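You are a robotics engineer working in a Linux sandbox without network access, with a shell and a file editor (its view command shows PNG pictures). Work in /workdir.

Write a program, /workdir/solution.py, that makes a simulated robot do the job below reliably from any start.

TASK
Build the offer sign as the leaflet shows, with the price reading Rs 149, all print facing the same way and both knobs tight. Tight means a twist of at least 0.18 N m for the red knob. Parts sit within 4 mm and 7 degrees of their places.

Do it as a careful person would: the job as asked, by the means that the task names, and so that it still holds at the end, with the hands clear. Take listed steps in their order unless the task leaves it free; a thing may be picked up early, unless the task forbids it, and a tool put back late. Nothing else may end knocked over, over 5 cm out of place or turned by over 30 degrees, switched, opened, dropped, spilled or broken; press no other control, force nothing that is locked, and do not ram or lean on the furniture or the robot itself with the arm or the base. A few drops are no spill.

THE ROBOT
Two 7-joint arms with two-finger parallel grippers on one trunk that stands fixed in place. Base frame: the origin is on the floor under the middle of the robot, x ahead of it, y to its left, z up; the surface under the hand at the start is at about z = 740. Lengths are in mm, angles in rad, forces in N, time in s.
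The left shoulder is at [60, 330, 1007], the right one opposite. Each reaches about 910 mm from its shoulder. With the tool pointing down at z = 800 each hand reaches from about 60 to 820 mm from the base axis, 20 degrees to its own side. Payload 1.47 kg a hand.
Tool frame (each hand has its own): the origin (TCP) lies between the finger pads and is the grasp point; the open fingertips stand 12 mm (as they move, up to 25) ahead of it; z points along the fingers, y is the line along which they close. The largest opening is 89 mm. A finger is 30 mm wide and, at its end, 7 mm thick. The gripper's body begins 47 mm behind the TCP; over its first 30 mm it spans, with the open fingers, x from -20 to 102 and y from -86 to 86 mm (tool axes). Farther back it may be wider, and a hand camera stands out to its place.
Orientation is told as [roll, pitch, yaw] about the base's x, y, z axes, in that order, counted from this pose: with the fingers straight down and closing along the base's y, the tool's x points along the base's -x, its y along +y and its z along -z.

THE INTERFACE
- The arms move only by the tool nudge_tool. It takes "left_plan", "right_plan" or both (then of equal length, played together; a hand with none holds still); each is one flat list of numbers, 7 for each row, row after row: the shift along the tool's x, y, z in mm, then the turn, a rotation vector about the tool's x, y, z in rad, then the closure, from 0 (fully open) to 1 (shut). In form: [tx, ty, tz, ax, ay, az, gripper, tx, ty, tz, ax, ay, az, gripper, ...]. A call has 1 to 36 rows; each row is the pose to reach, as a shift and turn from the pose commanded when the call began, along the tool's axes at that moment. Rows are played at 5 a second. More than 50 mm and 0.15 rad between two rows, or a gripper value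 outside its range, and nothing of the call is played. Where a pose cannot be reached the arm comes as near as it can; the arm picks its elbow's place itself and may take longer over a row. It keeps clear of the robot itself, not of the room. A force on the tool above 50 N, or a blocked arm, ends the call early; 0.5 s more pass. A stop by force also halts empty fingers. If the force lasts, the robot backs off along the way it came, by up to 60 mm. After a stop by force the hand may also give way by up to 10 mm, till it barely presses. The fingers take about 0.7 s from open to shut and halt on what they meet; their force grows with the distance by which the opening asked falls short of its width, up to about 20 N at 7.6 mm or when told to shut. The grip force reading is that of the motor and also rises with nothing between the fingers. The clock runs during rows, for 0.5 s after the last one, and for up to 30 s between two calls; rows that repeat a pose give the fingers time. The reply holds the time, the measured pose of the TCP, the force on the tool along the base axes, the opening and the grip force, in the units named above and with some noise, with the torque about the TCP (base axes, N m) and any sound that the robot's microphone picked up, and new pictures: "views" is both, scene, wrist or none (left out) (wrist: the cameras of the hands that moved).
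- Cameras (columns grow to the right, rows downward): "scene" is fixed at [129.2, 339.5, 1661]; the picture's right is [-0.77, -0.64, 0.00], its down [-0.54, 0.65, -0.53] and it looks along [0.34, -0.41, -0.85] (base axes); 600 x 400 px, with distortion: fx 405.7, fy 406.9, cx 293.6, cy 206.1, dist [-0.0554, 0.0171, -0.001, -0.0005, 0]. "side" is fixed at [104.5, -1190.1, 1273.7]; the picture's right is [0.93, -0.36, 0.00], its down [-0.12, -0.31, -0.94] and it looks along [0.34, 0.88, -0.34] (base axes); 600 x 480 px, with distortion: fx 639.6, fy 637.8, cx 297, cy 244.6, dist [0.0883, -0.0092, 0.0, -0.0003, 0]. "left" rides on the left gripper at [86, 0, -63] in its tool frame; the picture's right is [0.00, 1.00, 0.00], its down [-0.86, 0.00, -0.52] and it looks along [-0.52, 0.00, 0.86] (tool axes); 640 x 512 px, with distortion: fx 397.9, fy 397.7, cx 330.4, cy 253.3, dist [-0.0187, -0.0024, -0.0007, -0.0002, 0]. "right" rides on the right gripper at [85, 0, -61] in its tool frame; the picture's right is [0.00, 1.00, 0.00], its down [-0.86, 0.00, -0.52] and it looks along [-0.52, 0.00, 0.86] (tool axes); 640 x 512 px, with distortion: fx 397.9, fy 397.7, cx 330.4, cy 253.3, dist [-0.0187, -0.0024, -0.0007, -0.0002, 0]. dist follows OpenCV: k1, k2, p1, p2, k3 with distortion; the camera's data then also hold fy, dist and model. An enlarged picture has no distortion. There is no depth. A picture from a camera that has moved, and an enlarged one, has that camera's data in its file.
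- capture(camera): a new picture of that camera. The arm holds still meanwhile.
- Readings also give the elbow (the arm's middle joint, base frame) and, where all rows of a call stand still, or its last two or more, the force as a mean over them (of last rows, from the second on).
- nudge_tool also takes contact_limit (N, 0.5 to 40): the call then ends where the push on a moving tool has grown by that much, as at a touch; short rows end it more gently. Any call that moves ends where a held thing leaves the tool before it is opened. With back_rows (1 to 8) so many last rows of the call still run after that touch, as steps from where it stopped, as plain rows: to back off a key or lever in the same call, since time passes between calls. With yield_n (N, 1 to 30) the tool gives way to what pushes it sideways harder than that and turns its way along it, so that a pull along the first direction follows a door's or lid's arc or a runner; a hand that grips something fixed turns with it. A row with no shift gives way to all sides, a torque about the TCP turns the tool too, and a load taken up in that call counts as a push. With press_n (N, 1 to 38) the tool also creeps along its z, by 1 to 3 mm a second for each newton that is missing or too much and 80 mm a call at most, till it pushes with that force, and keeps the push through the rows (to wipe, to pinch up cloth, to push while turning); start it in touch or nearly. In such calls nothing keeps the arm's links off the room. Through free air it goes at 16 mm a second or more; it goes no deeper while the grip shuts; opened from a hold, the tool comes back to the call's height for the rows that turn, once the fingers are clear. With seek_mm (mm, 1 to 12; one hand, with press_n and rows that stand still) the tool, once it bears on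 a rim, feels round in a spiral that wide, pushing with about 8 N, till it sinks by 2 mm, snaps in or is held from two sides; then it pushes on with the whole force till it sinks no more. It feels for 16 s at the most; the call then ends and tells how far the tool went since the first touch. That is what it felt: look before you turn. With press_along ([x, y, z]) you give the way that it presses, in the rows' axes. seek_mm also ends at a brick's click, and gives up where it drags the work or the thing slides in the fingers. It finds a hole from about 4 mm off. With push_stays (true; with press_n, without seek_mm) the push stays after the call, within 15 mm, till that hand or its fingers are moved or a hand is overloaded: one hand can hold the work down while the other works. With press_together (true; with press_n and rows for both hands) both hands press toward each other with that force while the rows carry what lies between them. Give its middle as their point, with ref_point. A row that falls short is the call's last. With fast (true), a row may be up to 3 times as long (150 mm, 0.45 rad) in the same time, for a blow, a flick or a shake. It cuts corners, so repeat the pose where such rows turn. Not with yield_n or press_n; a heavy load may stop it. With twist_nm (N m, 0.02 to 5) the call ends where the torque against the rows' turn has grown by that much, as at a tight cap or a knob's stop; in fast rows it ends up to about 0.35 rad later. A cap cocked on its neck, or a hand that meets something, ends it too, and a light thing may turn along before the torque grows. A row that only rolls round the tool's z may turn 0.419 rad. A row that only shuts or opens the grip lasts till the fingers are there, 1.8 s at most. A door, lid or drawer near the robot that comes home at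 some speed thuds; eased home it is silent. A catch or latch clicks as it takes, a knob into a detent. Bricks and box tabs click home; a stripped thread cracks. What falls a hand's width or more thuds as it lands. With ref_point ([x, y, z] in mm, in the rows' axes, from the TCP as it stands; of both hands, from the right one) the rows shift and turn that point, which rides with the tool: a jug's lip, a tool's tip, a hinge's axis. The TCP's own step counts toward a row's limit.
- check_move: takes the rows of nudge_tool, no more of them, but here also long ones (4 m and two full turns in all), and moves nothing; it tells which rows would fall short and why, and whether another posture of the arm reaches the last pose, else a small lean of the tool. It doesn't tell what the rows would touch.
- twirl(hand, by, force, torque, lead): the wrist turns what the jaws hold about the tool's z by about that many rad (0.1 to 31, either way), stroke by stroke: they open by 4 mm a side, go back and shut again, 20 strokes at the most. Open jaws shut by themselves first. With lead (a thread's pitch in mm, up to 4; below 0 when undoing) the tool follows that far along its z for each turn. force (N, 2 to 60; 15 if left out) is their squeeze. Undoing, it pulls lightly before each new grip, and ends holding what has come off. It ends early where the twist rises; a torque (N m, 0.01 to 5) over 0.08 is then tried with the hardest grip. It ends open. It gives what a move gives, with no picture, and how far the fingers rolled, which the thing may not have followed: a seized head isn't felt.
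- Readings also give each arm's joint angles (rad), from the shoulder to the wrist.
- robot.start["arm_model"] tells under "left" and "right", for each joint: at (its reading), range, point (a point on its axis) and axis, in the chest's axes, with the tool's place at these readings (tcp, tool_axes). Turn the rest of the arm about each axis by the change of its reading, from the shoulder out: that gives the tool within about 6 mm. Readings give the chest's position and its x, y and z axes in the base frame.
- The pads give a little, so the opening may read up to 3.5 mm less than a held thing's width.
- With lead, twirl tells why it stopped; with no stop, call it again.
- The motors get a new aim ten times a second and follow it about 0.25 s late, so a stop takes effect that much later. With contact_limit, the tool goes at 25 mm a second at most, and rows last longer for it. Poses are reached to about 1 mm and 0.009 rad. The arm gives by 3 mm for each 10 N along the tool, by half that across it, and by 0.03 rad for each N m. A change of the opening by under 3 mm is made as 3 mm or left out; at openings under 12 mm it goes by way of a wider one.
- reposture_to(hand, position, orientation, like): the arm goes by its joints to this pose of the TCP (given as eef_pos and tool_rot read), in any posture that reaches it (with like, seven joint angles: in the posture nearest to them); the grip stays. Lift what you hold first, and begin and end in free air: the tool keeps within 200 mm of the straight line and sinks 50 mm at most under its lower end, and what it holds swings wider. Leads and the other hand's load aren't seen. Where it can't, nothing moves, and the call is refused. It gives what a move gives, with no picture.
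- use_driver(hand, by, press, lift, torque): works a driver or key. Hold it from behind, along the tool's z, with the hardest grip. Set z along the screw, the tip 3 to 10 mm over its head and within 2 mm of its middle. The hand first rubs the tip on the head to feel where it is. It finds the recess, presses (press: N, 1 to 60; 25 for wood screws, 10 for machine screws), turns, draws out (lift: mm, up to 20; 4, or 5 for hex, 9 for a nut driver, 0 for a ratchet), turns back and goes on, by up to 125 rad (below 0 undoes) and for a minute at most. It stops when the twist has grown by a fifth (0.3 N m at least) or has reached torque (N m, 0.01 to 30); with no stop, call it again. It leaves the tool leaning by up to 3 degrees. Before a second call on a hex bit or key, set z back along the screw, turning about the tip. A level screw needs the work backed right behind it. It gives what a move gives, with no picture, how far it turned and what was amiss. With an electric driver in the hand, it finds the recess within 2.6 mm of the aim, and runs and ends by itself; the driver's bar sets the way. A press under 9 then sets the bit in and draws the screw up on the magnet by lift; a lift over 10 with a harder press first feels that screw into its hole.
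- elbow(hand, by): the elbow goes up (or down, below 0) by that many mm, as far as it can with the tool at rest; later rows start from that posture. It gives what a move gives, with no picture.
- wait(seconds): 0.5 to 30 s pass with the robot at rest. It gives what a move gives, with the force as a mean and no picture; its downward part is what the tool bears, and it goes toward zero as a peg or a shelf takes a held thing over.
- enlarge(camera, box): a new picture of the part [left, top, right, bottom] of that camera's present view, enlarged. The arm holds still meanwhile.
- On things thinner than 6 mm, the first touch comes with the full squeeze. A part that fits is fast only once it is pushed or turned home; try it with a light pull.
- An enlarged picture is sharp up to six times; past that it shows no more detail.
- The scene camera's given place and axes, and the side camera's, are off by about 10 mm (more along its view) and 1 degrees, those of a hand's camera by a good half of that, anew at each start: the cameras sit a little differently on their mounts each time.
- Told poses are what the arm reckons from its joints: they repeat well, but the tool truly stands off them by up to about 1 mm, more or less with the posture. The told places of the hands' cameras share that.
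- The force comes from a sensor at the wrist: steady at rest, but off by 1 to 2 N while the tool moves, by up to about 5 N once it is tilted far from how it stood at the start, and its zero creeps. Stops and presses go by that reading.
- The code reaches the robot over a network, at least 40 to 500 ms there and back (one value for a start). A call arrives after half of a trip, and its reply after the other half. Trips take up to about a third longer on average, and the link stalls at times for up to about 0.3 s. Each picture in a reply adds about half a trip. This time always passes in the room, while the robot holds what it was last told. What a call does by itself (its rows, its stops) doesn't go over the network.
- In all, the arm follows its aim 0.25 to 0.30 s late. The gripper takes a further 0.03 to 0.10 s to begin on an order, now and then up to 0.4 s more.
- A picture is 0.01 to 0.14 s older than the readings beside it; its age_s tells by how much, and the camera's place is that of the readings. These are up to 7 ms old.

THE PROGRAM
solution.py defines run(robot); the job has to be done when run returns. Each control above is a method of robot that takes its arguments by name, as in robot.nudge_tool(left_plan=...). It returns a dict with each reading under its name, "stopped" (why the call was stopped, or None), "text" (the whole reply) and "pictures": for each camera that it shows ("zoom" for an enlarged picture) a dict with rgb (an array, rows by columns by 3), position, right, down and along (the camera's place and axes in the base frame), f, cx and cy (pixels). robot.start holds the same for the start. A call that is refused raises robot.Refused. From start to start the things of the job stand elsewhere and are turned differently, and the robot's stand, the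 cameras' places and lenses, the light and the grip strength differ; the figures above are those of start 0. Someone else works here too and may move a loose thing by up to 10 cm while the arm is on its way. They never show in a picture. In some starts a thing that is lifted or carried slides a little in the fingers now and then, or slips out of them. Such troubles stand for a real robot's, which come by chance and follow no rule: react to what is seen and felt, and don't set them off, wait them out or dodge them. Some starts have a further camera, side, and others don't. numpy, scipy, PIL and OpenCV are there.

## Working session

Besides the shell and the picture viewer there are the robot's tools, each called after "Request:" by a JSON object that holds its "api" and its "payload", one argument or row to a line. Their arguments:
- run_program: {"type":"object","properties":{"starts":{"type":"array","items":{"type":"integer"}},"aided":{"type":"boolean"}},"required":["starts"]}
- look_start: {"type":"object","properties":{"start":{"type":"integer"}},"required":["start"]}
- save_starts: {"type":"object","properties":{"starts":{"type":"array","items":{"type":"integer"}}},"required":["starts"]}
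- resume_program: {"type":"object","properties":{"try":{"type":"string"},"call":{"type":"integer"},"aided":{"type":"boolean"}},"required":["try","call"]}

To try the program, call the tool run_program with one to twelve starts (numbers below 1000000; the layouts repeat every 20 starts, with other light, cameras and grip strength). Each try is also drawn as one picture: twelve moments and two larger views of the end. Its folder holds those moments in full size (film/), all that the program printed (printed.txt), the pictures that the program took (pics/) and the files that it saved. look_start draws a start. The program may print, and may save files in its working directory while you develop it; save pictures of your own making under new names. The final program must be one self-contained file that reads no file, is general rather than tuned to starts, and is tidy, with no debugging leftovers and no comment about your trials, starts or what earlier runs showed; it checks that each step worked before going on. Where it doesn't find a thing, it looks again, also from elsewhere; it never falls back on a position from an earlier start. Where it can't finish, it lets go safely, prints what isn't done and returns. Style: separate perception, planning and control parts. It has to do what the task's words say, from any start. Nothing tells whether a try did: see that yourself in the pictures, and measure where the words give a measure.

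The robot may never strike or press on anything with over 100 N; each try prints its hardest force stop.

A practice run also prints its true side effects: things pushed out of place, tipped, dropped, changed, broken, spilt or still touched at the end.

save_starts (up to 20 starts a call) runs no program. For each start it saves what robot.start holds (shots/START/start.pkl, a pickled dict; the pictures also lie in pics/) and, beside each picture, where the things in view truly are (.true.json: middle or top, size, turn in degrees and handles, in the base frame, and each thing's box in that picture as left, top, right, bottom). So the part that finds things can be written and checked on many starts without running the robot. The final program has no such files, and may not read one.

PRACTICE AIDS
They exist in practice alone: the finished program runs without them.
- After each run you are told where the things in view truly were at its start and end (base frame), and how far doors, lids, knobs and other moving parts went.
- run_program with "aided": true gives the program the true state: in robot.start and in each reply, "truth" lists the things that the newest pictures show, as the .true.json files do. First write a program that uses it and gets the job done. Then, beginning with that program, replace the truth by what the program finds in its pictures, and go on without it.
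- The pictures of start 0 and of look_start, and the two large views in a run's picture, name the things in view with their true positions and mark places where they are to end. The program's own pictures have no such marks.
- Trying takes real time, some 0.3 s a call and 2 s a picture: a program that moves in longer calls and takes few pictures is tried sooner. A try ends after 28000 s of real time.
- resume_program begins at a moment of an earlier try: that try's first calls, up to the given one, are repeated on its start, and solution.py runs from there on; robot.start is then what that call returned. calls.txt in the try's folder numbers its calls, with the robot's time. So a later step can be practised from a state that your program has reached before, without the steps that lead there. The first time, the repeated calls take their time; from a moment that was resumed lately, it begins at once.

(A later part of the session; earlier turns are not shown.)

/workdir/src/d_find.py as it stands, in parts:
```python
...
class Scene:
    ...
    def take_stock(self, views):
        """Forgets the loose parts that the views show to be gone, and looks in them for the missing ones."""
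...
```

```bash
cd /workdir; cat > dev/t2.sh <<'E'
#!/bin/bash
# t2.sh run from to: condensed trace
awk -v a=$2 -v b=$3 '$1>=a && $1<=b' /workdir/runs/$1/trace.txt | grep -v "wrench\|park\|unwind\|recover\|search\|lose \|follow foot\|gone?\|set_fingers [1-9]" | sed -E "s/= take_stock.*((${4:-rail})@[^|]*).*/stock \1/" | sed -E 's/ +/ /g' | cut -c1-${5:-150}
E
chmod +x dev/t2.sh; dev/t2.sh 049_start200 330 720 "top rail"; echo; dev/t2.sh 049_start206 400 620 "price rail"
```

```text
 330 #141 p27 follow top rail s0.83 held n336 d [0. 0.1 0.1] [-0.2 -0.1 -0.1]
 330 #141 p27 set_down [438.77, -46.69, 887.0]
 339 #144 p28 follow top rail s0.91 held n337 d [-0. 0. 0.1] [-0.6 -0.1 -0. ]
 361 #156 p30 follow top rail s0.00 c0.00 [0.04 0.29] [275 355] d [-0.1 0.5 -0.8] [-0.6 -0.2 0.2]
 361 #156 p30 follow top rail s0.55 c1.00 [0.57] [299] d [32.2 5.3 0.3] [ 0.1 -0.4 0.2]
 377 #163 p32 stock top rail@[677.4, 128.6, 756.1] y99 l92 s0.67
 377 #163 p32 take_anyhow top rail@[677.4, 128.6, 756.1] y99 l92
 377 #163 p32 pick top rail@[677.4, 128.6, 756.1] y99 l92 G([0, 21, 13] a[-0.0, -1.0, 0.0] w26)
 385 #166 p33 follow top rail s0.62 c1.00 [0.59 0.83 0.49] [239 233 264] d [-0. -4.8 1.2] [ 0.3 -0.2 -0.5]
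 385 #166 p33 follow top rail s0.31 c0.83 [0.39] [263] d [ 2. 0.7 -0. ] [ 0.1 -0. -0.2]
 390 #169 p34 follow top rail s0.55 c1.00 [0.58 0.82 0.36] [239 174 267] d [ 0.1 -0.2 0.2] [0. 0.1 0.1]
 390 #169 p34 follow top rail s0.35 c1.00 [0.36] [266] d [ 0.6 0.4 -0.1] [ 0.1 -0. 0. ]
 405 #176 p36 = take_stock price rail@[536.1, 315.1, 761.0] y10 l2 s0.91 | poster@[571.5, -313.7, 779.8] y90 l1 s0.78 | block@[424.5, -242.8, 781.1] y
 405 #176 p36 !! Setback the top rail has moved
 429 #187 p38 = take_stock price rail@[536.1, 315.1, 761.0] y10 l2 s0.91 | poster@[571.5, -313.7, 779.8] y90 l1 s0.78 | block@[424.5, -242.8, 781.1] y
 451 #196 p40 stock top rail@[680.8, 128.5, 750.7] y100 l114 s0.77
 451 #196 p40 take_anyhow top rail@[680.8, 128.5, 750.7] y100 l114
 451 #196 p40 pick top rail@[680.8, 128.5, 750.7] y100 l114 G([0, 27, 9] a[-0.0, -0.9, 0.3] w26)
 464 #200 p41 follow top rail s0.87 c1.00 [0.68 0.99 0.95] [133 82 312] d [-0.3 -0.2 0.4] [ 2. -0.2 -0. ]
 473 #204 p41 = set_fingers 0 -> 11.6 21.2N
 492 #213 p43 = take_stock price rail@[536.1, 315.1, 761.0] y10 l2 s0.91 | poster@[571.5, -313.7, 779.8] y90 l1 s0.78 | block@[424.5, -242.8, 781.1] y
 520 #225 p45 = take_stock price rail@[536.1, 315.1, 761.0] y10 l2 s0.91 | poster@[571.5, -313.7, 779.8] y90 l1 s0.78 | block@[424.5, -242.8, 781.1] y
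 545 #234 p47 = take_stock price rail@[536.1, 315.1, 761.0] y10 l2 s0.91 | poster@[571.5, -313.7, 779.8] y90 l1 s0.78 | block@[424.5, -242.8, 781.1] y
 572 #244 p49 stock top rail@[692.5, 128.9, 751.8] y101 l116 s0.77
 572 #244 p49 take_anyhow top rail@[692.5, 128.9, 751.8] y101 l116
 584 #247 p49 pick top rail@[692.5, 128.9, 751.8] y101 l116 G([1, 27, 1] a[-0.0, -0.9, 0.3] w10)
 601 #255 p51 follow top rail s0.89 c1.00 [0.98 0.85] [256 310] d [ 0.5 -0.4 2.5] [ 0.1 -2. -0.3]
 610 #259 p51 = set_fingers 0 -> 10.8 22.0N
 617 #264 p52 follow top rail s0.68 held n150 d [-0.1 0.1 0.2] [ 0.4 -0.2 0.1]
 617 #264 p52 set_down [438.77, -46.69, 887.0]
 624 #267 p53 follow top rail s0.84 held n145 d [ 0.2 0.4 -1.2] [ 0.3 -0.5 0.1]
 629 #270 p53 >> nudge_tool {} the left forearm leant on something, up to 4 N
 631 #271 p53 >> nudge_tool {} the left forearm leant on something, up to 5 N
 647 #279 p55 follow top rail s0.97 c1.00 [0.98 0.99] [275 355] d [0.3 7. 0.2] [ 0. 0.1 -0.1]
 647 #279 p55 pick top rail@[639.9, 122.0, 753.2] y100 l0 G([0, 0, 37] a[0.0, 0.0, -1.0] w10)
 653 #282 p56 follow top rail s0.97 c1.00 [0.98 0.99 0.98] [275 355 358] d [0.1 0. 0.2] [-0.1 0.1 -0. ]
 663 #286 p56 = set_fingers 0 -> 10.0 21.5N
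 669 #291 p57 follow top rail s0.83 held n352 d [0. 0. 0.1] [ 0. -0.1 -0.1]
 669 #291 p57 GOT top rail ok 5 tries 364s ['top rail@[647.2, 152.1, 752.8] y61 l90']
 669 #291 p57 set_down [438.77, -46.69, 887.0]
 675 #294 p58 follow top rail s0.83 held n352 d [0. 0.1 0.1] [-0. -0.1 -0. ]
 696 #306 p60 follow top rail s0.91 c1.00 [0.93 0.92] [332 326] d [-0.3 0.1 0.4] [0.1 0. 0.1]
 696 #306 p60 read price rail@[536.1, 315.1, 761.0] y10 l2
 696 #306 p60 = study price rail@[536.1, 315.1, 761.0] y-169 l2 [None, None]
 702 #309 p61 = study price rail@[536.3, 315.1, 761.2] y-169 l2 ['price rail', None]
 702 #309 p61 = study block@[424.5, -242.8, 781.2] y90 l0 [None, None]
 702 #309 p61 = study block@[425.3, -318.5, 781.3] y90 l0 [None, None]
 702 #309 p61 = study block@[426.1, -390.1, 780.7] y91 l0 [None, None]
 702 #309 p61 = study block@[499.6, -242.2, 780.9] y90 l0 [None, None]
 702 #309 p61 = study block@[501.2, -386.5, 781.4] y90 l0 [None, None]
 702 #309 p61 = study block@[500.6, -314.6, 780.9] y90 l0 [None, None]
 702 #309 p61 pick price rail@[536.3, 315.1, 761.2] y-169 l2 G([25, 0, 28] a[0.0, 0.0, -1.0] w26)
 712 #312 p62 follow price rail s0.95 c1.00 [1. 0.98 0.83 0.95] [197 197 36 248] d [-0.2 0. -0. ] [-0.2 -0.2 -0. ]

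 402 #194 p38 = study price rail@[659.8, 383.1, 762.2] y-171 l1 ['price rail', None]
 402 #194 p38 = study 9@[621.1, -180.5, 781.1] y-96 l0 ['9', None]
 402 #194 p38 = study Rs@[614.3, -254.6, 780.9] y-95 l0 ['Rs', None]
 402 #194 p38 = study block@[695.9, -187.9, 781.2] y83 l0 [None, None]
 402 #194 p38 = study 5@[689.1, -258.7, 781.4] y-95 l0 ['5', None]
 402 #194 p38 = study 4@[746.6, -423.7, 750.0] y140 l89 ['4', None]
 402 #194 p38 = study block@[607.2, -326.4, 780.9] y83 l0 [None, None]
 402 #194 p38 pick price rail@[659.8, 383.1, 762.2] y-171 l1 G([25, 0, 28] a[0.0, 0.0, -1.0] w26)
 410 #197 p39 follow price rail s0.92 c1.00 [0.91 0.96 0.91 0.92] [198 197 118 252] d [-0. -0.1 0.1] [-0.1 -0.1 0. ]
 419 #201 p39 = set_fingers 0 -> 25.9 24.0N
 424 #206 p40 follow price rail s0.93 held n302 d [0.1 0. 0. ] [ 0.1 0.1 -0. ]
 432 #208 p40 DROP price rail@[620.4, 186.6, 826.9] y-135 l10
 449 #217 p42 stock price rail@[623.7, 186.4, 766.2] y58 l90 s0.84
 449 #217 p42 read price rail@[623.7, 186.4, 766.2] y58 l90
 449 #217 p42 = study price rail@[623.7, 186.4, 766.2] y58 l90 [None, '']
 449 #217 p42 take_anyhow price rail@[623.7, 186.4, 766.2] y58 l90
 449 #217 p42 pick price rail@[623.7, 186.4, 766.2] y58 l90 G([-33, 27, 8] a[-0.1, -1.0, 0.0] w16)
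 457 #220 p43 follow price rail s0.79 c1.00 [0.8 0.91 0.71] [228 203 269] d [-0.3 -0.2 0. ] [ 0.1 -0.1 -0.4]
 464 #224 p43 = set_fingers 0 -> 16.1 23.9N
 470 #229 p44 follow price rail s0.99 held n112 d [ 0.4 -0.2 -1. ] [-0.2 1.1 -0. ]
 470 #229 p44 set_down [607.12, -11.92, 806.6]
 478 #230 p44 >> nudge_tool {} the left forearm leant on something, up to 35 N / stops so far: 1 / stopped in row 17 (left hand): the arm was blocked 
 478 #230 p44 !! Setback the left arm stopped: stopped in row 17 (left hand): the arm was blocked (forearm on something outside); the commanded pose i
 480 #231 p44 >> wait {'seconds': 1} the left forearm leant on something, up to 8 N / stops so far: 1
 481 #232 p44 >> nudge_tool {} the left forearm leant on something, up to 8 N / stops so far: 1
 481 #232 p44 set_down [607.12, -11.92, 806.6]
 485 #233 p44 >> nudge_tool {} the left forearm leant on something, up to 45 N / hardest press of base, trunk or arm so far: 44 N / stops so far: 1
 486 #234 p44 >> wait {'seconds': 0.5} hardest press of base, trunk or arm so far: 44 N / stops so far: 1
 486 #235 p45 follow price rail s0.42 held n140 d [-1. 0.2 3.2] [ 0.1 -5.7 -0.9]
 488 #236 p45 >> nudge_tool {} the left forearm leant on something, up to 7 N / hardest press of base, trunk or arm so far: 44 N / stops so far: 1
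 490 #237 p45 >> nudge_tool {'contact_limit': 4} the left forearm leant on something, up to 23 N / hardest press of base, trunk or arm so far: 44 N / 
 492 #238 p45 >> nudge_tool {} hardest press of base, trunk or arm so far: 44 N / stops so far: 1
 494 #239 p45 >> nudge_tool {} hardest press of base, trunk or arm so far: 44 N / stops so far: 1
 496 #240 p45 >> nudge_tool {} hardest press of base, trunk or arm so far: 44 N / stops so far: 1
 498 #241 p45 >> nudge_tool {} hardest press of base, trunk or arm so far: 44 N / stops so far: 1
 500 #242 p45 >> wait {'seconds': 0.5} hardest press of base, trunk or arm so far: 44 N / stops so far: 1
 504 #244 p46 >> nudge_tool {} hardest press of base, trunk or arm so far: 44 N / stops so far: 1
 509 #245 p46 >> nudge_tool {} hardest press of base, trunk or arm so far: 44 N / stops so far: 1
 511 #246 p46 >> nudge_tool {} hardest press of base, trunk or arm so far: 44 N / stops so far: 1
 512 #247 p46 >> wait {'seconds': 0.5} hardest press of base, trunk or arm so far: 44 N / stops so far: 1
 512 #248 p47 follow price rail s0.31 c1.00 [0.27 0.36] [265 259] d [ -2.7 -15. 9.2] [ 0.3 -1.8 -3. ]
 512 #248 p47 follow price rail s0.40 c1.00 [0.42] [259] d [ 20.1 -17.5 0.3] [-0. 0. -6.2]
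 515 #249 p47 >> nudge_tool {} hardest press of base, trunk or arm so far: 44 N / stops so far: 1
 516 #250 p47 >> wait {'seconds': 0.5} hardest press of base, trunk or arm so far: 44 N / stops so far: 1
 521 #252 p48 >> nudge_tool {} hardest press of base, trunk or arm so far: 44 N / stops so far: 1
 525 #253 p48 >> nudge_tool {} hardest press of base, trunk or arm so far: 44 N / stops so far: 1
 526 #254 p48 >> nudge_tool {} hardest press of base, trunk or arm so far: 44 N / stops so far: 1
 527 #255 p48 >> wait {'seconds': 0.5} hardest press of base, trunk or arm so far: 44 N / stops so far: 1
 527 #256 p49 stock price rail@[840.4, 77.6, 752.5] y51 l90 s0.88
 527 #256 p49 read price rail@[840.4, 77.6, 752.5] y51 l90
 527 #256 p49 = study price rail@[840.4, 77.6, 752.5] y-128 l90 [None, '']
 527 #256 p49 take_anyhow price rail@[840.4, 77.6, 752.5] y-128 l90
 527 #256 p49 pick price rail@[840.4, 77.6, 752.5] y-128 l90 G([11, 26, 17] a[-0.4, -0.9, -0.3] w16)
 534 #257 p49 >> nudge_tool {} hardest press of base, trunk or arm so far: 44 N / stops so far: 1
 536 #258 p49 >> wait {'seconds': 0.5} hardest press of base, trunk or arm so far: 44 N / stops so far: 1
 536 #259 p50 follow price rail s0.92 c1.00 [0.9 0.94 0.95] [197 198 317] d [0.1 0.6 0.3] [-0.7 0.1 -0. ]
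 538 #260 p50 >> nudge_tool {} hardest press of base, trunk or arm so far: 44 N / stops so far: 1
 541 #261 p50 >> nudge_tool {'contact_limit': 6} hardest press of base, trunk or arm so far: 44 N / stops so far: 1
 542 #262 p50 >> wait {'seconds': 0.5} hardest press of base, trunk or arm so far: 44 N / stops so far: 1
 544 #263 p50 >> nudge_tool {} hardest press of base, trunk or arm so far: 44 N / stops so far: 1
 544 #263 p50 = set_fingers 0 -> 16.1 23.9N
 546 #264 p50 >> nudge_tool {} hardest press of base, trunk or arm so far: 44 N / stops so far: 1
 547 #265 p50 >> wait {'seconds': 0.5} hardest press of base, trunk or arm so far: 44 N / stops so far: 1
 548 #266 p50 >> nudge_tool {} hardest press of base, trunk or arm so far: 44 N / stops so far: 1
 549 #267 p50 >> wait {'seconds': 0.5} hardest press of base, trunk or arm so far: 44 N / stops so far: 1
 549 #268 p51 follow price rail s0.97 held n267 d [-0.1 -0.1 -1.3] [-0.1 -0. -0.1]
 549 #268 p51 set_down [607.12, -11.92, 806.6]
 557 #269 p51 >> nudge_tool {} hardest press of base, trunk or arm so far: 44 N / stops so far: 1
 561 #270 p51 >> nudge_tool {} hardest press of base, trunk or arm so far: 44 N / stops so far: 1
 562 #271 p51 >> nudge_tool {} hardest press of base, trunk or arm so far: 44 N / stops so far: 1
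 564 #272 p51 >> wait {'seconds': 0.5} hardest press of base, trunk or arm so far: 44 N / stops so far: 1
 564 #273 p52 follow price rail s0.91 held n267 d [-0. -0.1 0. ] [-0. -0.1 0.1]
 565 #274 p52 >> nudge_tool {} hardest press of base, trunk or arm so far: 44 N / stops so far: 1
 567 #275 p52 >> nudge_tool {'contact_limit': 4} hardest press of base, trunk or arm so far: 44 N / stops so far: 1
 568 #276 p52 >> nudge_tool {} hardest press of base, trunk or arm so far: 44 N / stops so far: 1
 570 #277 p52 >> nudge_tool {} hardest press of base, trunk or arm so far: 44 N / stops so far: 1
 571 #278 p52 >> nudge_tool {} hardest press of base, trunk or arm so far: 44 N / stops so far: 1
 574 #279 p52 >> nudge_tool {} hardest press of base, trunk or arm so far: 44 N / stops so far: 1
 575 #280 p52 >> wait {'seconds': 0.5} hardest press of base, trunk or arm so far: 44 N / stops so far: 1
 579 #282 p53 >> nudge_tool {} hardest press of base, trunk or arm so far: 44 N / stops so far: 1
 583 #283 p53 >> nudge_tool {} hardest press of base, trunk or arm so far: 44 N / stops so far: 1
 584 #284 p53 >> wait {'seconds': 0.5} hardest press of base, trunk or arm so far: 44 N / stops so far: 1
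 584 #285 p54 follow price rail s0.91 c1.00 [0.86 1. ] [264 259] d [-0.3 2. 0.4] [-1. 0.1 -0.7]
 584 #285 p54 pick price rail@[753.5, 53.3, 748.4] y99 l0 G([29, 0, 32] a[-0.3, 0.0, -1.0] w26)
 588 #286 p54 >> nudge_tool {} hardest press of base, trunk or arm so far: 44 N / stops so far: 1
 589 #287 p54 >> wait {'seconds': 0.5} hardest press of base, trunk or arm so far: 44 N / stops so far: 1
 589 #288 p55 follow price rail s0.92 c1.00 [0.87 1. 0.93] [264 259 276] d [-0.1 -0. 0. ] [-0.1 -0.1 -0. ]
 592 #289 p55 >> nudge_tool {} hardest press of base, trunk or arm so far: 44 N / stops so far: 1
 595 #290 p55 >> nudge_tool {'contact_limit': 6} hardest press of base, trunk or arm so far: 44 N / stops so far: 1
 596 #291 p55 >> wait {'seconds': 0.5} hardest press of base, trunk or arm so far: 44 N / stops so far: 1
 597 #292 p55 >> nudge_tool {} hardest press of base, trunk or arm so far: 44 N / stops so far: 1
 597 #292 p55 = set_fingers 0 -> 25.9 23.7N
 599 #293 p55 >> nudge_tool {} hardest press of base, trunk or arm so far: 44 N / stops so far: 1
 600 #294 p55 >> wait {'seconds': 0.5} hardest press of base, trunk or arm so far: 44 N / stops so far: 1
 602 #295 p55 >> nudge_tool {} hardest press of base, trunk or arm so far: 44 N / stops so far: 1
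 603 #296 p55 >> wait {'seconds': 0.5} hardest press of base, trunk or arm so far: 44 N / stops so far: 1
 603 #297 p56 follow price rail s0.87 held n282 d [ 0.2 -0.1 -0.1] [0.1 0.2 0.2]
 603 #297 p56 GOT price rail ok 4 tries 154s ['price rail@[623.7, 186.4, 766.2] y58 l90']
 607 #298 p56 >> nudge_tool {} hardest press of base, trunk or arm so far: 44 N / stops so far: 1
 607 #298 p56 DROP price rail@[570.4, -152.2, 849.1] y105 l36
 608 #299 p56 >> nudge_tool {} hardest press of base, trunk or arm so far: 44 N / stops so far: 1
 610 #300 p56 >> wait {'seconds': 1.5} hardest press of base, trunk or arm so far: 44 N / stops so far: 1
 614 #301 p56 >> nudge_tool {} hardest press of base, trunk or arm so far: 44 N / stops so far: 1
 616 #302 p56 >> reposture_to {'hand': 'left', 'position': [329.0, 478.6, 1080.3], 'orientation': [-0.005, 0.002, 1.571], 'like': [-0.5077733984226338
 620 #303 p56 >> nudge_tool {} hardest press of base, trunk or arm so far: 44 N / stops so far: 1
```

```bash
cd /workdir && ls && ls dev && wc -l src/*.py && cat dev/kinds.txt && ls -d runs/* tries/* 2>/dev/null | tail -20
```

```text
build.py
dev
pics
runs
shots
solution.py
src
start0
__pycache__
cal.pkl
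cal_truthinit.pkl
calls.py
data.py
drops.py
ed.py
exp.json
fallback_047.py
fit0.py
gaps.py
inhand.py
inhand_dump.py
inhand_eval.py
inhand_show.py
inhand_syn.py
joints.py
kinds.txt
lib0.py
lib1.py
m2.py
m3.py
m4.py
m5.py
m6.py
meas1.py
meas2.py
meas3.py
meas4.py
meas5.py
mont.py
patch_knob.txt
patch_strokes.txt
pecks.py
pecks2.py
pics.py
plot.py
replay.py
showfit.py
slips.py
snap.py
snaps
survey.py
t2.sh
t_all.py
t_cal.py
t_col.py
t_col2.py
t_det.py
t_face.py
t_jaw.py
t_lack.py
t_map.py
t_read.py
tab.py
tr.sh
trace.py
   209 src/a_geom.py
   174 src/b_parts.py
   394 src/c_vision.py
   410 src/d_find.py
   448 src/e_plan.py
   153 src/f_control.py
   615 src/g_job.py
  2403 total
top rail,top rail,price rail,price rail
runs/047_start185
runs/047_start186
runs/047_start187
runs/047_start188
runs/047_start189
runs/047_start190
runs/047_start191
runs/048_start182
runs/049_start200
runs/049_start201
runs/049_start202
runs/049_start203
runs/049_start204
runs/049_start205
runs/049_start206
runs/049_start207
runs/049_start208
runs/049_start209
runs/049_start210
runs/049_start212
```

```bash
cd /workdir && cat src/e_plan.py
```

```text
from d_find import *

# =============================================================================
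# Planning: reach, clearance and routes
# =============================================================================

OPEN = 88.7
ROW_SHIFT, ROW_TURN = 48, 0.145


def tool_axes(yaw, pitch=0):
    return turn(EZ, yaw) @ turn(EY, pitch) @ TOOL_DOWN


def attitude(T):
    """A tool's lean from straight down as a rotation vector, and its yaw."""
    axis = np.cross(-EZ, T[:3, 2])
    swing = unit(axis) * np.arctan2(np.linalg.norm(axis), -T[2, 2])
    return swing, heading(-Rotation.from_rotvec(-swing).apply(T[:3, 0]))


def points_down(T):
    """Whether a tool leans little enough to work on the table."""
    return lean(T) > 180 - 53


def between(start, end, shift=ROW_SHIFT, angle=ROW_TURN):
    """Rows from one pose straight to another."""
    step = difference(end, start)
    count = int(np.ceil(max(np.linalg.norm(step[:3]) / shift, np.linalg.norm(step[3:]) / angle, 1)))
    return [stepped(start, step * k / count) for k in range(1, count + 1)]


class Reach:
    """What one arm can reach, reckoned from where its wrist has to be."""

    def __init__(self, shoulder):
        self.shoulder = shoulder

    def wrist(self, T):
        return T[:3, 3] - 246.7 * T[:3, 2] - self.shoulder

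    def stretch(self, T):
        wrist, along = self.wrist(T), T[:3, 2]
        return np.linalg.norm(wrist - 76 * unit(wrist - along * (wrist @ along)))

    def twist(self, T):
        """The tool's yaw against the arm, from 0 to 360 degrees; the last joint's stop lies at both ends."""
        return (attitude(T)[1] - heading(self.wrist(T))) % 360

    def strain(self, T):
        """0 for an easy pose, 1 or more for one out of reach."""
        return max(0, (self.stretch(T) - 560) / 80, (abs(self.twist(T) - 180) - 110) / 45,
                   (240 - np.linalg.norm(self.wrist(T)[:2])) / 90)

    def drawn_in(self, T):
        inward = unit(-self.wrist(T) * (1, 1, 0))
        while self.stretch(T) > 630 and self.wrist(T) @ inward < 0:
            T = shifted(T, 5 * inward)
        return T


def clearance(T, opening, obstacles, load=None, floor=TABLE):
    """The room round a hand and its load, which is a shape and its pose in the tool frame; 40 mm at most."""
    least = 40
    for frame, boxes in [(T, hand_boxes(opening))] + ([(T @ load[1], load[0].boxes)] if load else []):
        corners = apply(frame, box_corners(boxes).reshape(-1, 3))
        near = obstacles[((obstacles > corners.min(axis=0) - 40) & (obstacles < corners.max(axis=0) + 40)).all(axis=1)]
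        least = min(least, distance(apply(inverse(frame), near), boxes), corners[:, 2].min() - floor)
    return least


def route(reach, start, twist, goal, opening, obstacles, load):
    """Rows through free air to a goal, over or round what is in the way, or None.

    The way may be as narrow as its ends are, and has to widen with the distance from them.
    """
    (swing, yaw), (last_swing, last_yaw) = attitude(start), attitude(goal)
    sweep = reach.twist(goal) - twist - wrap(reach.twist(start) - twist)
    sweep += wrap(last_yaw - yaw - sweep)
    angle = np.radians(abs(sweep)) + np.linalg.norm(last_swing - swing)

    def at(position, share):
        lean_now = Rotation.from_rotvec(swing + share * (last_swing - swing)).as_matrix()
        return pose(position, lean_now @ tool_axes(yaw + share * sweep))

    def rows(stops, fineness):
        for (a, done), (b, share) in zip(stops, stops[1:]):
            count = int(np.ceil(fineness * max(np.linalg.norm(b - a) / ROW_SHIFT, (share - done) * angle / ROW_TURN)))
            yield from (at(a + (b - a) * k / count, done + (share - done) * k / count) for k in range(1, count + 1))
            if count and share in (0, 1):
                yield at(b, share)

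    def room(T):
        return clearance(T, opening, obstacles, load, TABLE + 35)

    ends = [(T[:3, 3], room(T)) for T in (start, goal)]

    def passable(T, widening):
        needed = min(20, *(least - 2 + widening * np.linalg.norm(T[:3, 3] - place) for place, least in ends))
        return reach.stretch(T) < 644 and room(T) > needed

    first, last = start[:3, 3], goal[:3, 3]
    ways = [[(first, 0), (last, 1)]]
    for height in np.arange(max(first[2], last[2]), 1200, 35):
        for bend in (0, -130, 130):
            places = (first, 0), ((first + last) / 2 + bend * EX, 0.5), (last, 1)
            high = [(reach.drawn_in(at((*place[:2], height), share))[:3, 3], share) for place, share in places]
            ways.append([(first, 0), *high, (last, 1)])
    return next((list(rows(way, 1)) for widening, way in itertools.product((0.15, 0.02), ways)
                 if all(passable(T, widening) for T in rows(way, 2))), None)


def looking_at(target, yaw, elevation, distance_to):
    """The tool pose from which a hand's camera has the target in the middle of its picture."""
    axes = tool_axes(yaw, elevation - 58.9)
    return pose(target - axes @ ((86, 0, -62) + distance_to * np.array([-0.517, 0, 0.856])), axes)


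def viewpoint(reach, target, yaw, elevation, distance_to, obstacles, load=None, leeway=75):
    """A pose to look from that is as near the wish as reach and room allow, or None."""
    options = []
    for aside, tilt, further in itertools.product(range(-leeway, leeway + 1, 15), (0, -10, 10, -20), (0, 50, 110)):
        wish = looking_at(target, yaw + aside, elevation + tilt, distance_to + further)
        T = reach.drawn_in(wish)
        off, strain = gap(T, wish)[0] / distance_to, reach.strain(T)
        if strain < 0.9 and off < 0.3 and elevation + tilt > 30:
            options.append((abs(aside) / 30 + abs(tilt) / 12 + further / 70 + 6 * off + strain ** 2, T))
    options.sort(key=lambda option: option[0])
    return next((T for _, T in options if clearance(T, OPEN, obstacles, load, TABLE + 30) > 25), None)


# =============================================================================
# Planning: grasps
# =============================================================================

STANDOFF = 55
SLACK = 8
STROKE = 36
PAD = lattice((-13.5, 0, -22.5), (13.5, 0, -1.5), 3)


@dataclass
class Handling:
    """How a kind of part is held, and how it goes in."""
    width: float        # between the fingers
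    opening: float      # to come and go with
    spots: list         # where the middle of the pads may be, as (x, z)
    floor: float        # the fingers stay above this z
    pitches: tuple
    entry: float        # how far above its seat it meets its hole
    clear: float        # how far above its seat it is clear of everything
    capture: float      # how far off it still finds its hole; it may differ for x, y and z
    home: float = 4.5   # from how far above its seat it may be let go
    skew: float = 0.0   # how far it is turned once seated: a tab that lies flush on a wall can be jolted out


BLOCK = Handling(20, 44, [(0, 53), (9, 53), (-9, 53)], 25, (0, 15, 30, 45), 10, 78, 1.3, skew=2.5)
HANDLING = {
    "post": Handling(12, 40, [(0, 112), (0, 88)], 62, (0, 20, 45), 22, 70, 2.0, home=9),
    "price rail": Handling(26, 46, [(25, 15), (-25, 15), (0, 15), (45, 15), (-45, 15)], 3, (0, 15, 30), 80.4, 114, 1.6),
    "top rail": Handling(10, 30, [(0, 24), (30, 24), (-30, 24), (0, 28.5)], 12, (0, 15, 30), 21, 34, 1.8, home=11),
    "knob": Handling(26.7, 45, [(0, 19)], 3, (0, 22), 4.8, 18, 1.25),
    "poster": Handling(1.2, 24, [(0, 60), (-30, 60), (30, 60)], 35, (0, 15, 30), 16, 45, (3.3, 1.5, 0)),
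    **dict.fromkeys(["block", *BLOCK_WIDTHS], BLOCK),
}


@dataclass(eq=False)
class Grasp:
    """The tool in a part's frame as the fingers come, and once they have squared the part up."""
    tool: np.ndarray
    held: np.ndarray
    width: float
    opening: float
    cost: float = 0.0


def approach(T):
    """The most downward way in which open fingers can pass a part."""
    return unit(T[2, 1] * T[:3, 1] - EZ)


def grasp_pose(part, grasp):
    """Where the tool takes a part. The poster is stood upright in its slot, or it would bind there."""
    if part.kind == "poster" and lean(part.pose) < 10:
        upright = pose(rotation=turn(EX, -np.degrees(np.arcsin(part.pose[2, 1]))))
        return part.centred @ upright @ pose(-part.shape.middle) @ grasp.tool
    return part.pose @ grasp.tool


def standoff(T, by=STANDOFF):
    return shifted(T, -by * approach(T))


def grasp_at(part, spot, axes, width, opening, cost, floor=-np.inf, skew=np.eye(3)):
    """A grasp with the pads on a spot, drawn back until the fingers clear the ground; None if too little is held."""
    held, skew = pose(spot + (12 - fingertip(width)) * axes[:, 2], axes), pose(spot - skew @ spot, skew)
    corners = box_corners(finger_boxes(opening)).reshape(-1, 3) + (0, 0, fingertip(width) - fingertip(opening))
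    for _ in range(30):
        if (apply(held, corners)[:, 2].min() > floor - 0.1
                and distance(apply(inverse(held), part.shape.skin), finger_boxes(opening)[-1:]) > 4
                and apply(part.pose @ skew @ held, corners)[:, 2].min() > part.bottom + 2.4):
            break
        held = shifted(held, -axes[:, 2])
    pads, boxes = apply(held, PAD + (0, 0, fingertip(width)))[:, None], part.shape.boxes
    covered = ((pads > boxes[:, 0]) & (pads < boxes[:, 1]) | (np.abs(axes[:, 1]) > 0.99)).all(axis=2)
    extents, touched = (box_corners(boxes) - held[:3, 3]) @ axes[:, 1], covered.any(axis=0)
    reaches = [(side * extents).max(axis=1) for side in (1, -1)]
    faces_met = [reach > reach[touched].max(initial=-np.inf) - 5.5 for reach in reaches]
    area = 9 * min(covered[:, met].any(axis=1).sum() for met in faces_met)
    if area < 60:
        return None
    low, high = extents[touched].min(), extents[touched].max()
    held, less = shifted(held, (low + high) / 2 * axes[:, 1]), max(width - (high - low), 0)
    return Grasp(skew @ held, held, width - less, opening - less, cost + 300 / area)


def fitting_grasps(part):
    """The grasps with which a part can be put into the sign."""
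    way = HANDLING[part.kind]
    yaws = np.arange(0, 360, 360 / max(2, part.shape.symmetry))
    pitches = sorted({sign * pitch for pitch in way.pitches for sign in (1, -1)})
    for (rank, (x, z)), yaw, pitch in itertools.product(enumerate(way.spots), yaws, pitches):
        axes, cost = tool_axes(yaw, pitch), 0.3 * rank + abs(pitch) / 10
        if points_down(part.pose[:3, :3] @ axes):
            yield grasp_at(part, np.array([x, 0, z]), axes, way.width, way.opening, cost, way.floor)


def passing_grasps(part):
    """Grasps by which a part can be lifted however it lies: square on two faces, or eased off that a little."""
    rotation, corners = part.pose[:3, :3], part.shape.corners
    across = [turn(EZ, 36 * k) @ EY for k in range(5)] if part.kind == "knob" else np.eye(3)
    for axis, sign, pitch in itertools.product(across, (1, -1), (0, 22, -22, 45, -45)):
        closing, extent = sign * rotation @ axis, corners @ axis
        slope, width = np.degrees(np.arcsin(np.clip(closing[2], -1, 1))), np.ptp(extent)
        frame = rotation.T @ turn(EZ, heading(closing) - 90)
        axes = frame @ turn(EX, slope) @ turn(EY, pitch) @ TOOL_DOWN
        spots = [part.shape.middle + axis * ((extent.max() + extent.min()) / 2 - part.shape.middle @ axis)]
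        eases = 0, np.clip(slope, -20, 20)
        if "rail" in part.kind:
            top = ((corners - spots[0]) @ axes[:, 2]).min()
            spots = [spots[0] + depth * axes[:, 2] + offset * EX
                     for depth in ((0,) if pitch else (0, top - 1.5, top + 5)) for offset in (0, 35, -35)]
            eases = 0, 20, -20
        for spot, ease in itertools.product(spots, eases):
            if width < 56 and abs(slope - ease) < 46:
                cost = abs(pitch) / 20 + abs(spot[0]) / 30 + abs(ease) / 20
                yield grasp_at(part, spot, axes, width, width + 18, cost, skew=turn(frame[:, 0], -ease))


def pose_cost(reach, T, opening, obstacles, rise, floor=TABLE):
    """How awkward a pose and the one above it are; infinite if they can't be taken."""
    strain = max(reach.strain(T), reach.strain(standoff(T, rise)))
    room = clearance(T, opening, obstacles, None, floor) if strain < 1 else 0
    way_in = min(clearance(standoff(T, by), opening, obstacles) for by in (30, STANDOFF)) if room >= 1 else 0
    if way_in < 1:
        return np.inf
    return 3 * strain ** 4 + 4 * ramp(-room, -8, -1) + 3 * ramp(-way_in, -6, -1)


def pinch_cost(T, width, obstacles):
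    """How near the closing fingers come to a part's neighbours; infinite if they would take one along."""
    room = distance(apply(inverse(T), obstacles[np.linalg.norm(obstacles - T[:3, 3], axis=1) < 80]),
                    finger_boxes(max(width - 4, 0))[[0, 4]])
    return np.inf if room < 0.5 else 3 * ramp(-room, -4, 0)


def pick_options(reach, part, grasps, obstacles):
    """The grasps that a hand can take, with their costs, the best first."""
    options = [(grasp.cost + pose_cost(reach, T, grasp.opening, obstacles, STANDOFF)
                + pinch_cost(T, grasp.width, obstacles), grasp)
               for grasp in grasps if grasp for T in [grasp_pose(part, grasp)]]
    return sorted((option for option in options if option[0] < np.inf), key=lambda option: option[0])


def plan_seating(reach, part, grasp, goal, obstacles):
    """The cost and the turn about the seat's axis of the best way to seat a part that is held so."""
    if not points_down(grasp.held):
        return np.inf, 0
    return min((pose_cost(reach, goal @ pose(rotation=turn(EZ, yaw)) @ grasp.held, grasp.opening, obstacles,
                          HANDLING[part.kind].clear), yaw) for yaw in np.arange(0, 360, 360 / part.shape.symmetry))


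def plan_fitting(reach, part, grasps, goal, obstacles):
    """The cost and grasp of the best way to pick a part up and seat it; infinite and None if there is none."""
    best = np.inf, None
    for cost, grasp in pick_options(reach, part, grasps, obstacles):
        if cost > best[0]:
            break
        best = min(best, (cost + plan_seating(reach, part, grasp, goal, obstacles)[0], grasp), key=lambda plan: plan[0])
    return best


def righted(part, grasp):
    """The most upright attitude in which a hand can set a part down, and the height from which it has to let go."""
    rotation, tool = part.pose[:3, :3], grasp.held[:3, :3]
    options = [Rotation.align_vectors([EZ], [rotation[:, 2]])[0].as_matrix() @ rotation, rotation]
    if "rail" in part.kind:
        options += [turn(EX, roll) for roll in range(-170, 180, 10)]
    else:
        options += [turn(rotation @ tool[:, 1], angle) @ rotation for angle in (90, -90)]
    options = [option for option in options if points_down(option @ tool)]
    best = max(options, key=lambda option: option[2, 2], default=rotation)
    if best[2, 2] < min(0.95, rotation[2, 2] + 0.3):
        best = rotation
    fingers = apply(grasp.held, box_corners(finger_boxes(grasp.width + SLACK)).reshape(-1, 3))
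    return best, max(0.5, 2.5 + (part.shape.corners @ best[2]).min() - (fingers @ best[2]).min())


def settled(part, T):
    """How a part comes to lie that is let go in this pose: a rail that is turned far enough falls upright."""
    return level(T) if "rail" in part.kind and lean(T) < 50 else T


def set_down_poses(reach, part, grasp, room, obstacles):
    """Poses on the bare table at which a held part can be let go; near, roomy and easy places come first."""
    rotation, drop = righted(part, grasp)
    places, rooms = GRID[::14, ::14].reshape(-1, 2), room[::14, ::14].ravel()
    away, out = (np.linalg.norm(places - point[:2], axis=1) for point in (part.middle, reach.shoulder))
    order = np.argsort(away + np.maximum(out, 550) + 4 * np.maximum(out, 640) - 3 * np.minimum(rooms, 70))
    for margin, limit in ((40, 1.5), (22, 3.5), (8, 7)):
        for place, yaw in itertools.product(places[order][rooms[order] > margin][:200], range(0, 360, 20)):
            T = resting(part.shape, turn(EZ, yaw) @ rotation, place, TABLE + drop)
            if (map_values(room, apply(T, part.shape.core)).min() > margin
                    and pose_cost(reach, T @ grasp.held, grasp.width + SLACK, obstacles, STANDOFF, TABLE - 8) < limit):
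                yield T


def plan_set_down(reach, part, grasp, goal, room, obstacles):
    """Where to let go of a part so that it can next be fitted, or else be turned more upright; None without room."""
    poses = itertools.islice(set_down_poses(reach, part, grasp, room, obstacles), 150)
    stands = [(T, Body(part.kind, settled(part, T), part.shape)) for T in poses]
    if not stands:
        return None
    T, first = stands[0]
    fitting = list(fitting_grasps(first))
    righting = [way for way in passing_grasps(first) if way and righted(first, way)[0][2, 2] > first.pose[2, 2] + 0.3]
    ready = (T for T, stand in stands if plan_fitting(reach, stand, fitting, goal, obstacles)[0] < 7)
    turnable = (T for T, stand in stands
                if any(cost < 6 for cost, _ in pick_options(reach, stand, righting, obstacles)))
    return next(itertools.chain(ready, turnable), T)


def plan_strokes(reach, knob, rail, obstacles):
    """The cost of the best way to turn a knob, and a function that gives the tool's pose at each angle of a stroke.

    The fingers stand a little outside the knob's middle, so as to pass the ridge, and may lean to reach further.
    """
    outward = np.sign((knob.middle - rail.middle) @ rail.pose[:3, 0]) * rail.pose[:3, 0]
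    axis = pose((*knob.pose[:2, 3], TABLE), turn(EZ, heading(outward)))

    def strokes(yaw, pitch):
        tips = pose((8, 0, max(165.5, 160 + 16 * np.sin(np.radians(pitch)))), turn(EY, -pitch) @ tool_axes(yaw))
        return lambda angle: axis @ pose(rotation=turn(EZ, angle)) @ tips @ pose((0, 0, -fingertip(27)))

    def awkwardness(yaw, pitch):
        tools = [strokes(yaw, pitch)(angle) for angle in (-STROKE, 0, STROKE)]
        strain = max(reach.strain(T) for T in [*tools, raised(tools[1], 30)])
        return (3 * strain ** 4 + pitch / 10 - sum(min(clearance(T, 34, obstacles), 6) for T in tools)
                + 100 * (strain > 1 or np.ptp([reach.twist(T) for T in tools]) > 180))

    cost, *way = min((awkwardness(*way), *way) for way in itertools.product((0, 180), (0, 14, 27)))
    return cost, strokes(*way)


# =============================================================================
# Planning: drawing things near
# =============================================================================

AXLE = 60


def sockets(foot):
    return apply(foot, [(-SPAN, 0, 0), (SPAN, 0, 0)])


def workable(foot, reaches, clutter, limit):
    """Whether both hands reach both sockets, with room to work."""
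    far = max(np.linalg.norm((place - reach.shoulder)[:2]) for place in sockets(foot) for reach in reaches)
    return far < limit and all(clearance(foot @ pose((x, 0, height), tool_axes(yaw)), 45, clutter) > 10
                               for x, height in ((-60, 140), (60, 140), (-108, 190), (108, 190)) for yaw in (0, 180))


def trailed(foot, end, first, run, second):
    """The foot's poses when it is led by one socket: it swings about a point near its other end like a trailer."""
    axle = pose((-end * AXLE, 0, 0))
    poses = [foot @ axle]
    for step in (pose(rotation=turn(EZ, first)), pose((run, 0, 0)), pose(rotation=turn(EZ, second))):
        poses += between(poses[-1], poses[-1] @ step, 10, 0.06)
    return [T @ inverse(axle) for T in poses]


def drag_options(foot, end, room, reaches):
    """Swing, run and swing that keep the foot on the bare table, with costs that favour an easy reach."""
    swings, runs = np.arange(-96, 97, 6), np.arange(-220, 221, 10)
    first, run, second = np.meshgrid(swings, runs, swings, indexing="ij")
    way = np.exp(1j * np.radians(heading(foot[:3, 0]) + first))
    axle = complex(*apply(foot, (-end * AXLE, 0, 0))[:2]) + run * way
    way = way * np.exp(1j * np.radians(second))
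    rim = lattice((-125, -50), (125, 50), 25)
    rim = rim[(np.abs(rim) == (125, 50)).any(axis=1)] @ (1, 1j) + end * AXLE
    spots = axle[..., None] + way[..., None] * rim
    margin = map_values(room, np.stack([spots.real, spots.imag], axis=-1)).min(axis=-1)
    i, j = len(swings) // 2, len(runs) // 2
    free = margin >= min(8, margin[i, j, i])

    def unbroken(passable, middle, axis):
        halves = np.split(passable, [middle], axis)
        before = np.flip(np.logical_and.accumulate(np.flip(halves[0], axis), axis), axis)
        return np.concatenate([before, np.logical_and.accumulate(halves[1], axis)], axis)

    free = unbroken(free[:, j:j + 1, i:i + 1], i, 0) & unbroken(free[:, :, i:i + 1], j, 1) & unbroken(free, i, 2)
    far = np.max([np.abs(axle + way * (end * AXLE + x) - complex(*reach.shoulder[:2]))
                  for x in (-SPAN, SPAN) for reach in reaches], axis=0)
    effort = 1.5 * (np.abs(first) + np.abs(second)) + 0.5 * np.abs(run)
    cost = 6 * np.maximum(far, 660) + effort - 6 * np.minimum(margin, 25)
    return [(value, end, *moves) for value, *moves in zip(cost[free], first[free], run[free], second[free])]


def plan_drag(foot, reaches, room, obstacles, clutter):
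    """The hand, its grasp on a socket and the foot's poses that bring the foot within easy reach, or None."""
    options = sorted(option for end in (1, -1) for option in drag_options(foot, end, room, reaches.values()))
    for _, end, *moves in options[:3000]:
        poses = trailed(foot, end, *moves)
        if not workable(poses[-1], reaches.values(), clutter, np.inf):
            continue
        for yaw, (hand, reach) in itertools.product((0, 180, 90, 270), reaches.items()):
            tool = pose((end * SPAN, 0, PLATE_TOP + 4 + fingertip(22.8)), tool_axes(yaw))
            grasp = Grasp(tool, tool, 22.8, 45)
            tools = [T @ grasp.tool for T in [*poses[::3], poses[-1]]]
            if (np.ptp([reach.twist(T) for T in tools]) < 200
                    and all(pose_cost(reach, T, grasp.opening, obstacles, STANDOFF) < 2.5 for T in tools)):
                return hand, grasp, poses
    return None


def plan_pull(reach, tray, obstacles):
    """Where a hand can pinch the near rim of a tray, and the shift that draws the tray a little nearer; or None."""
    toward = apply(inverse(tray.pose), reach.shoulder)
    outward = max((EX, EY, -EX, -EY), key=lambda way: way @ toward)
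    rim = ((tray.shape.corners @ outward).max() - 2) * outward + (8.5 + fingertip(4)) * EZ
    shift = 30 * tray.pose[:3, :3] @ outward
    for aside, yaw in itertools.product((0, 40, -40, 80, -80), (90, -90)):
        tool = tray.pose @ pose(rim + aside * np.cross(EZ, outward), tool_axes(heading(outward) + yaw))
        if all(pose_cost(reach, T, 36, obstacles, STANDOFF) < 3 for T in (tool, shifted(tool, shift))):
            return tool, shift
    return None
```

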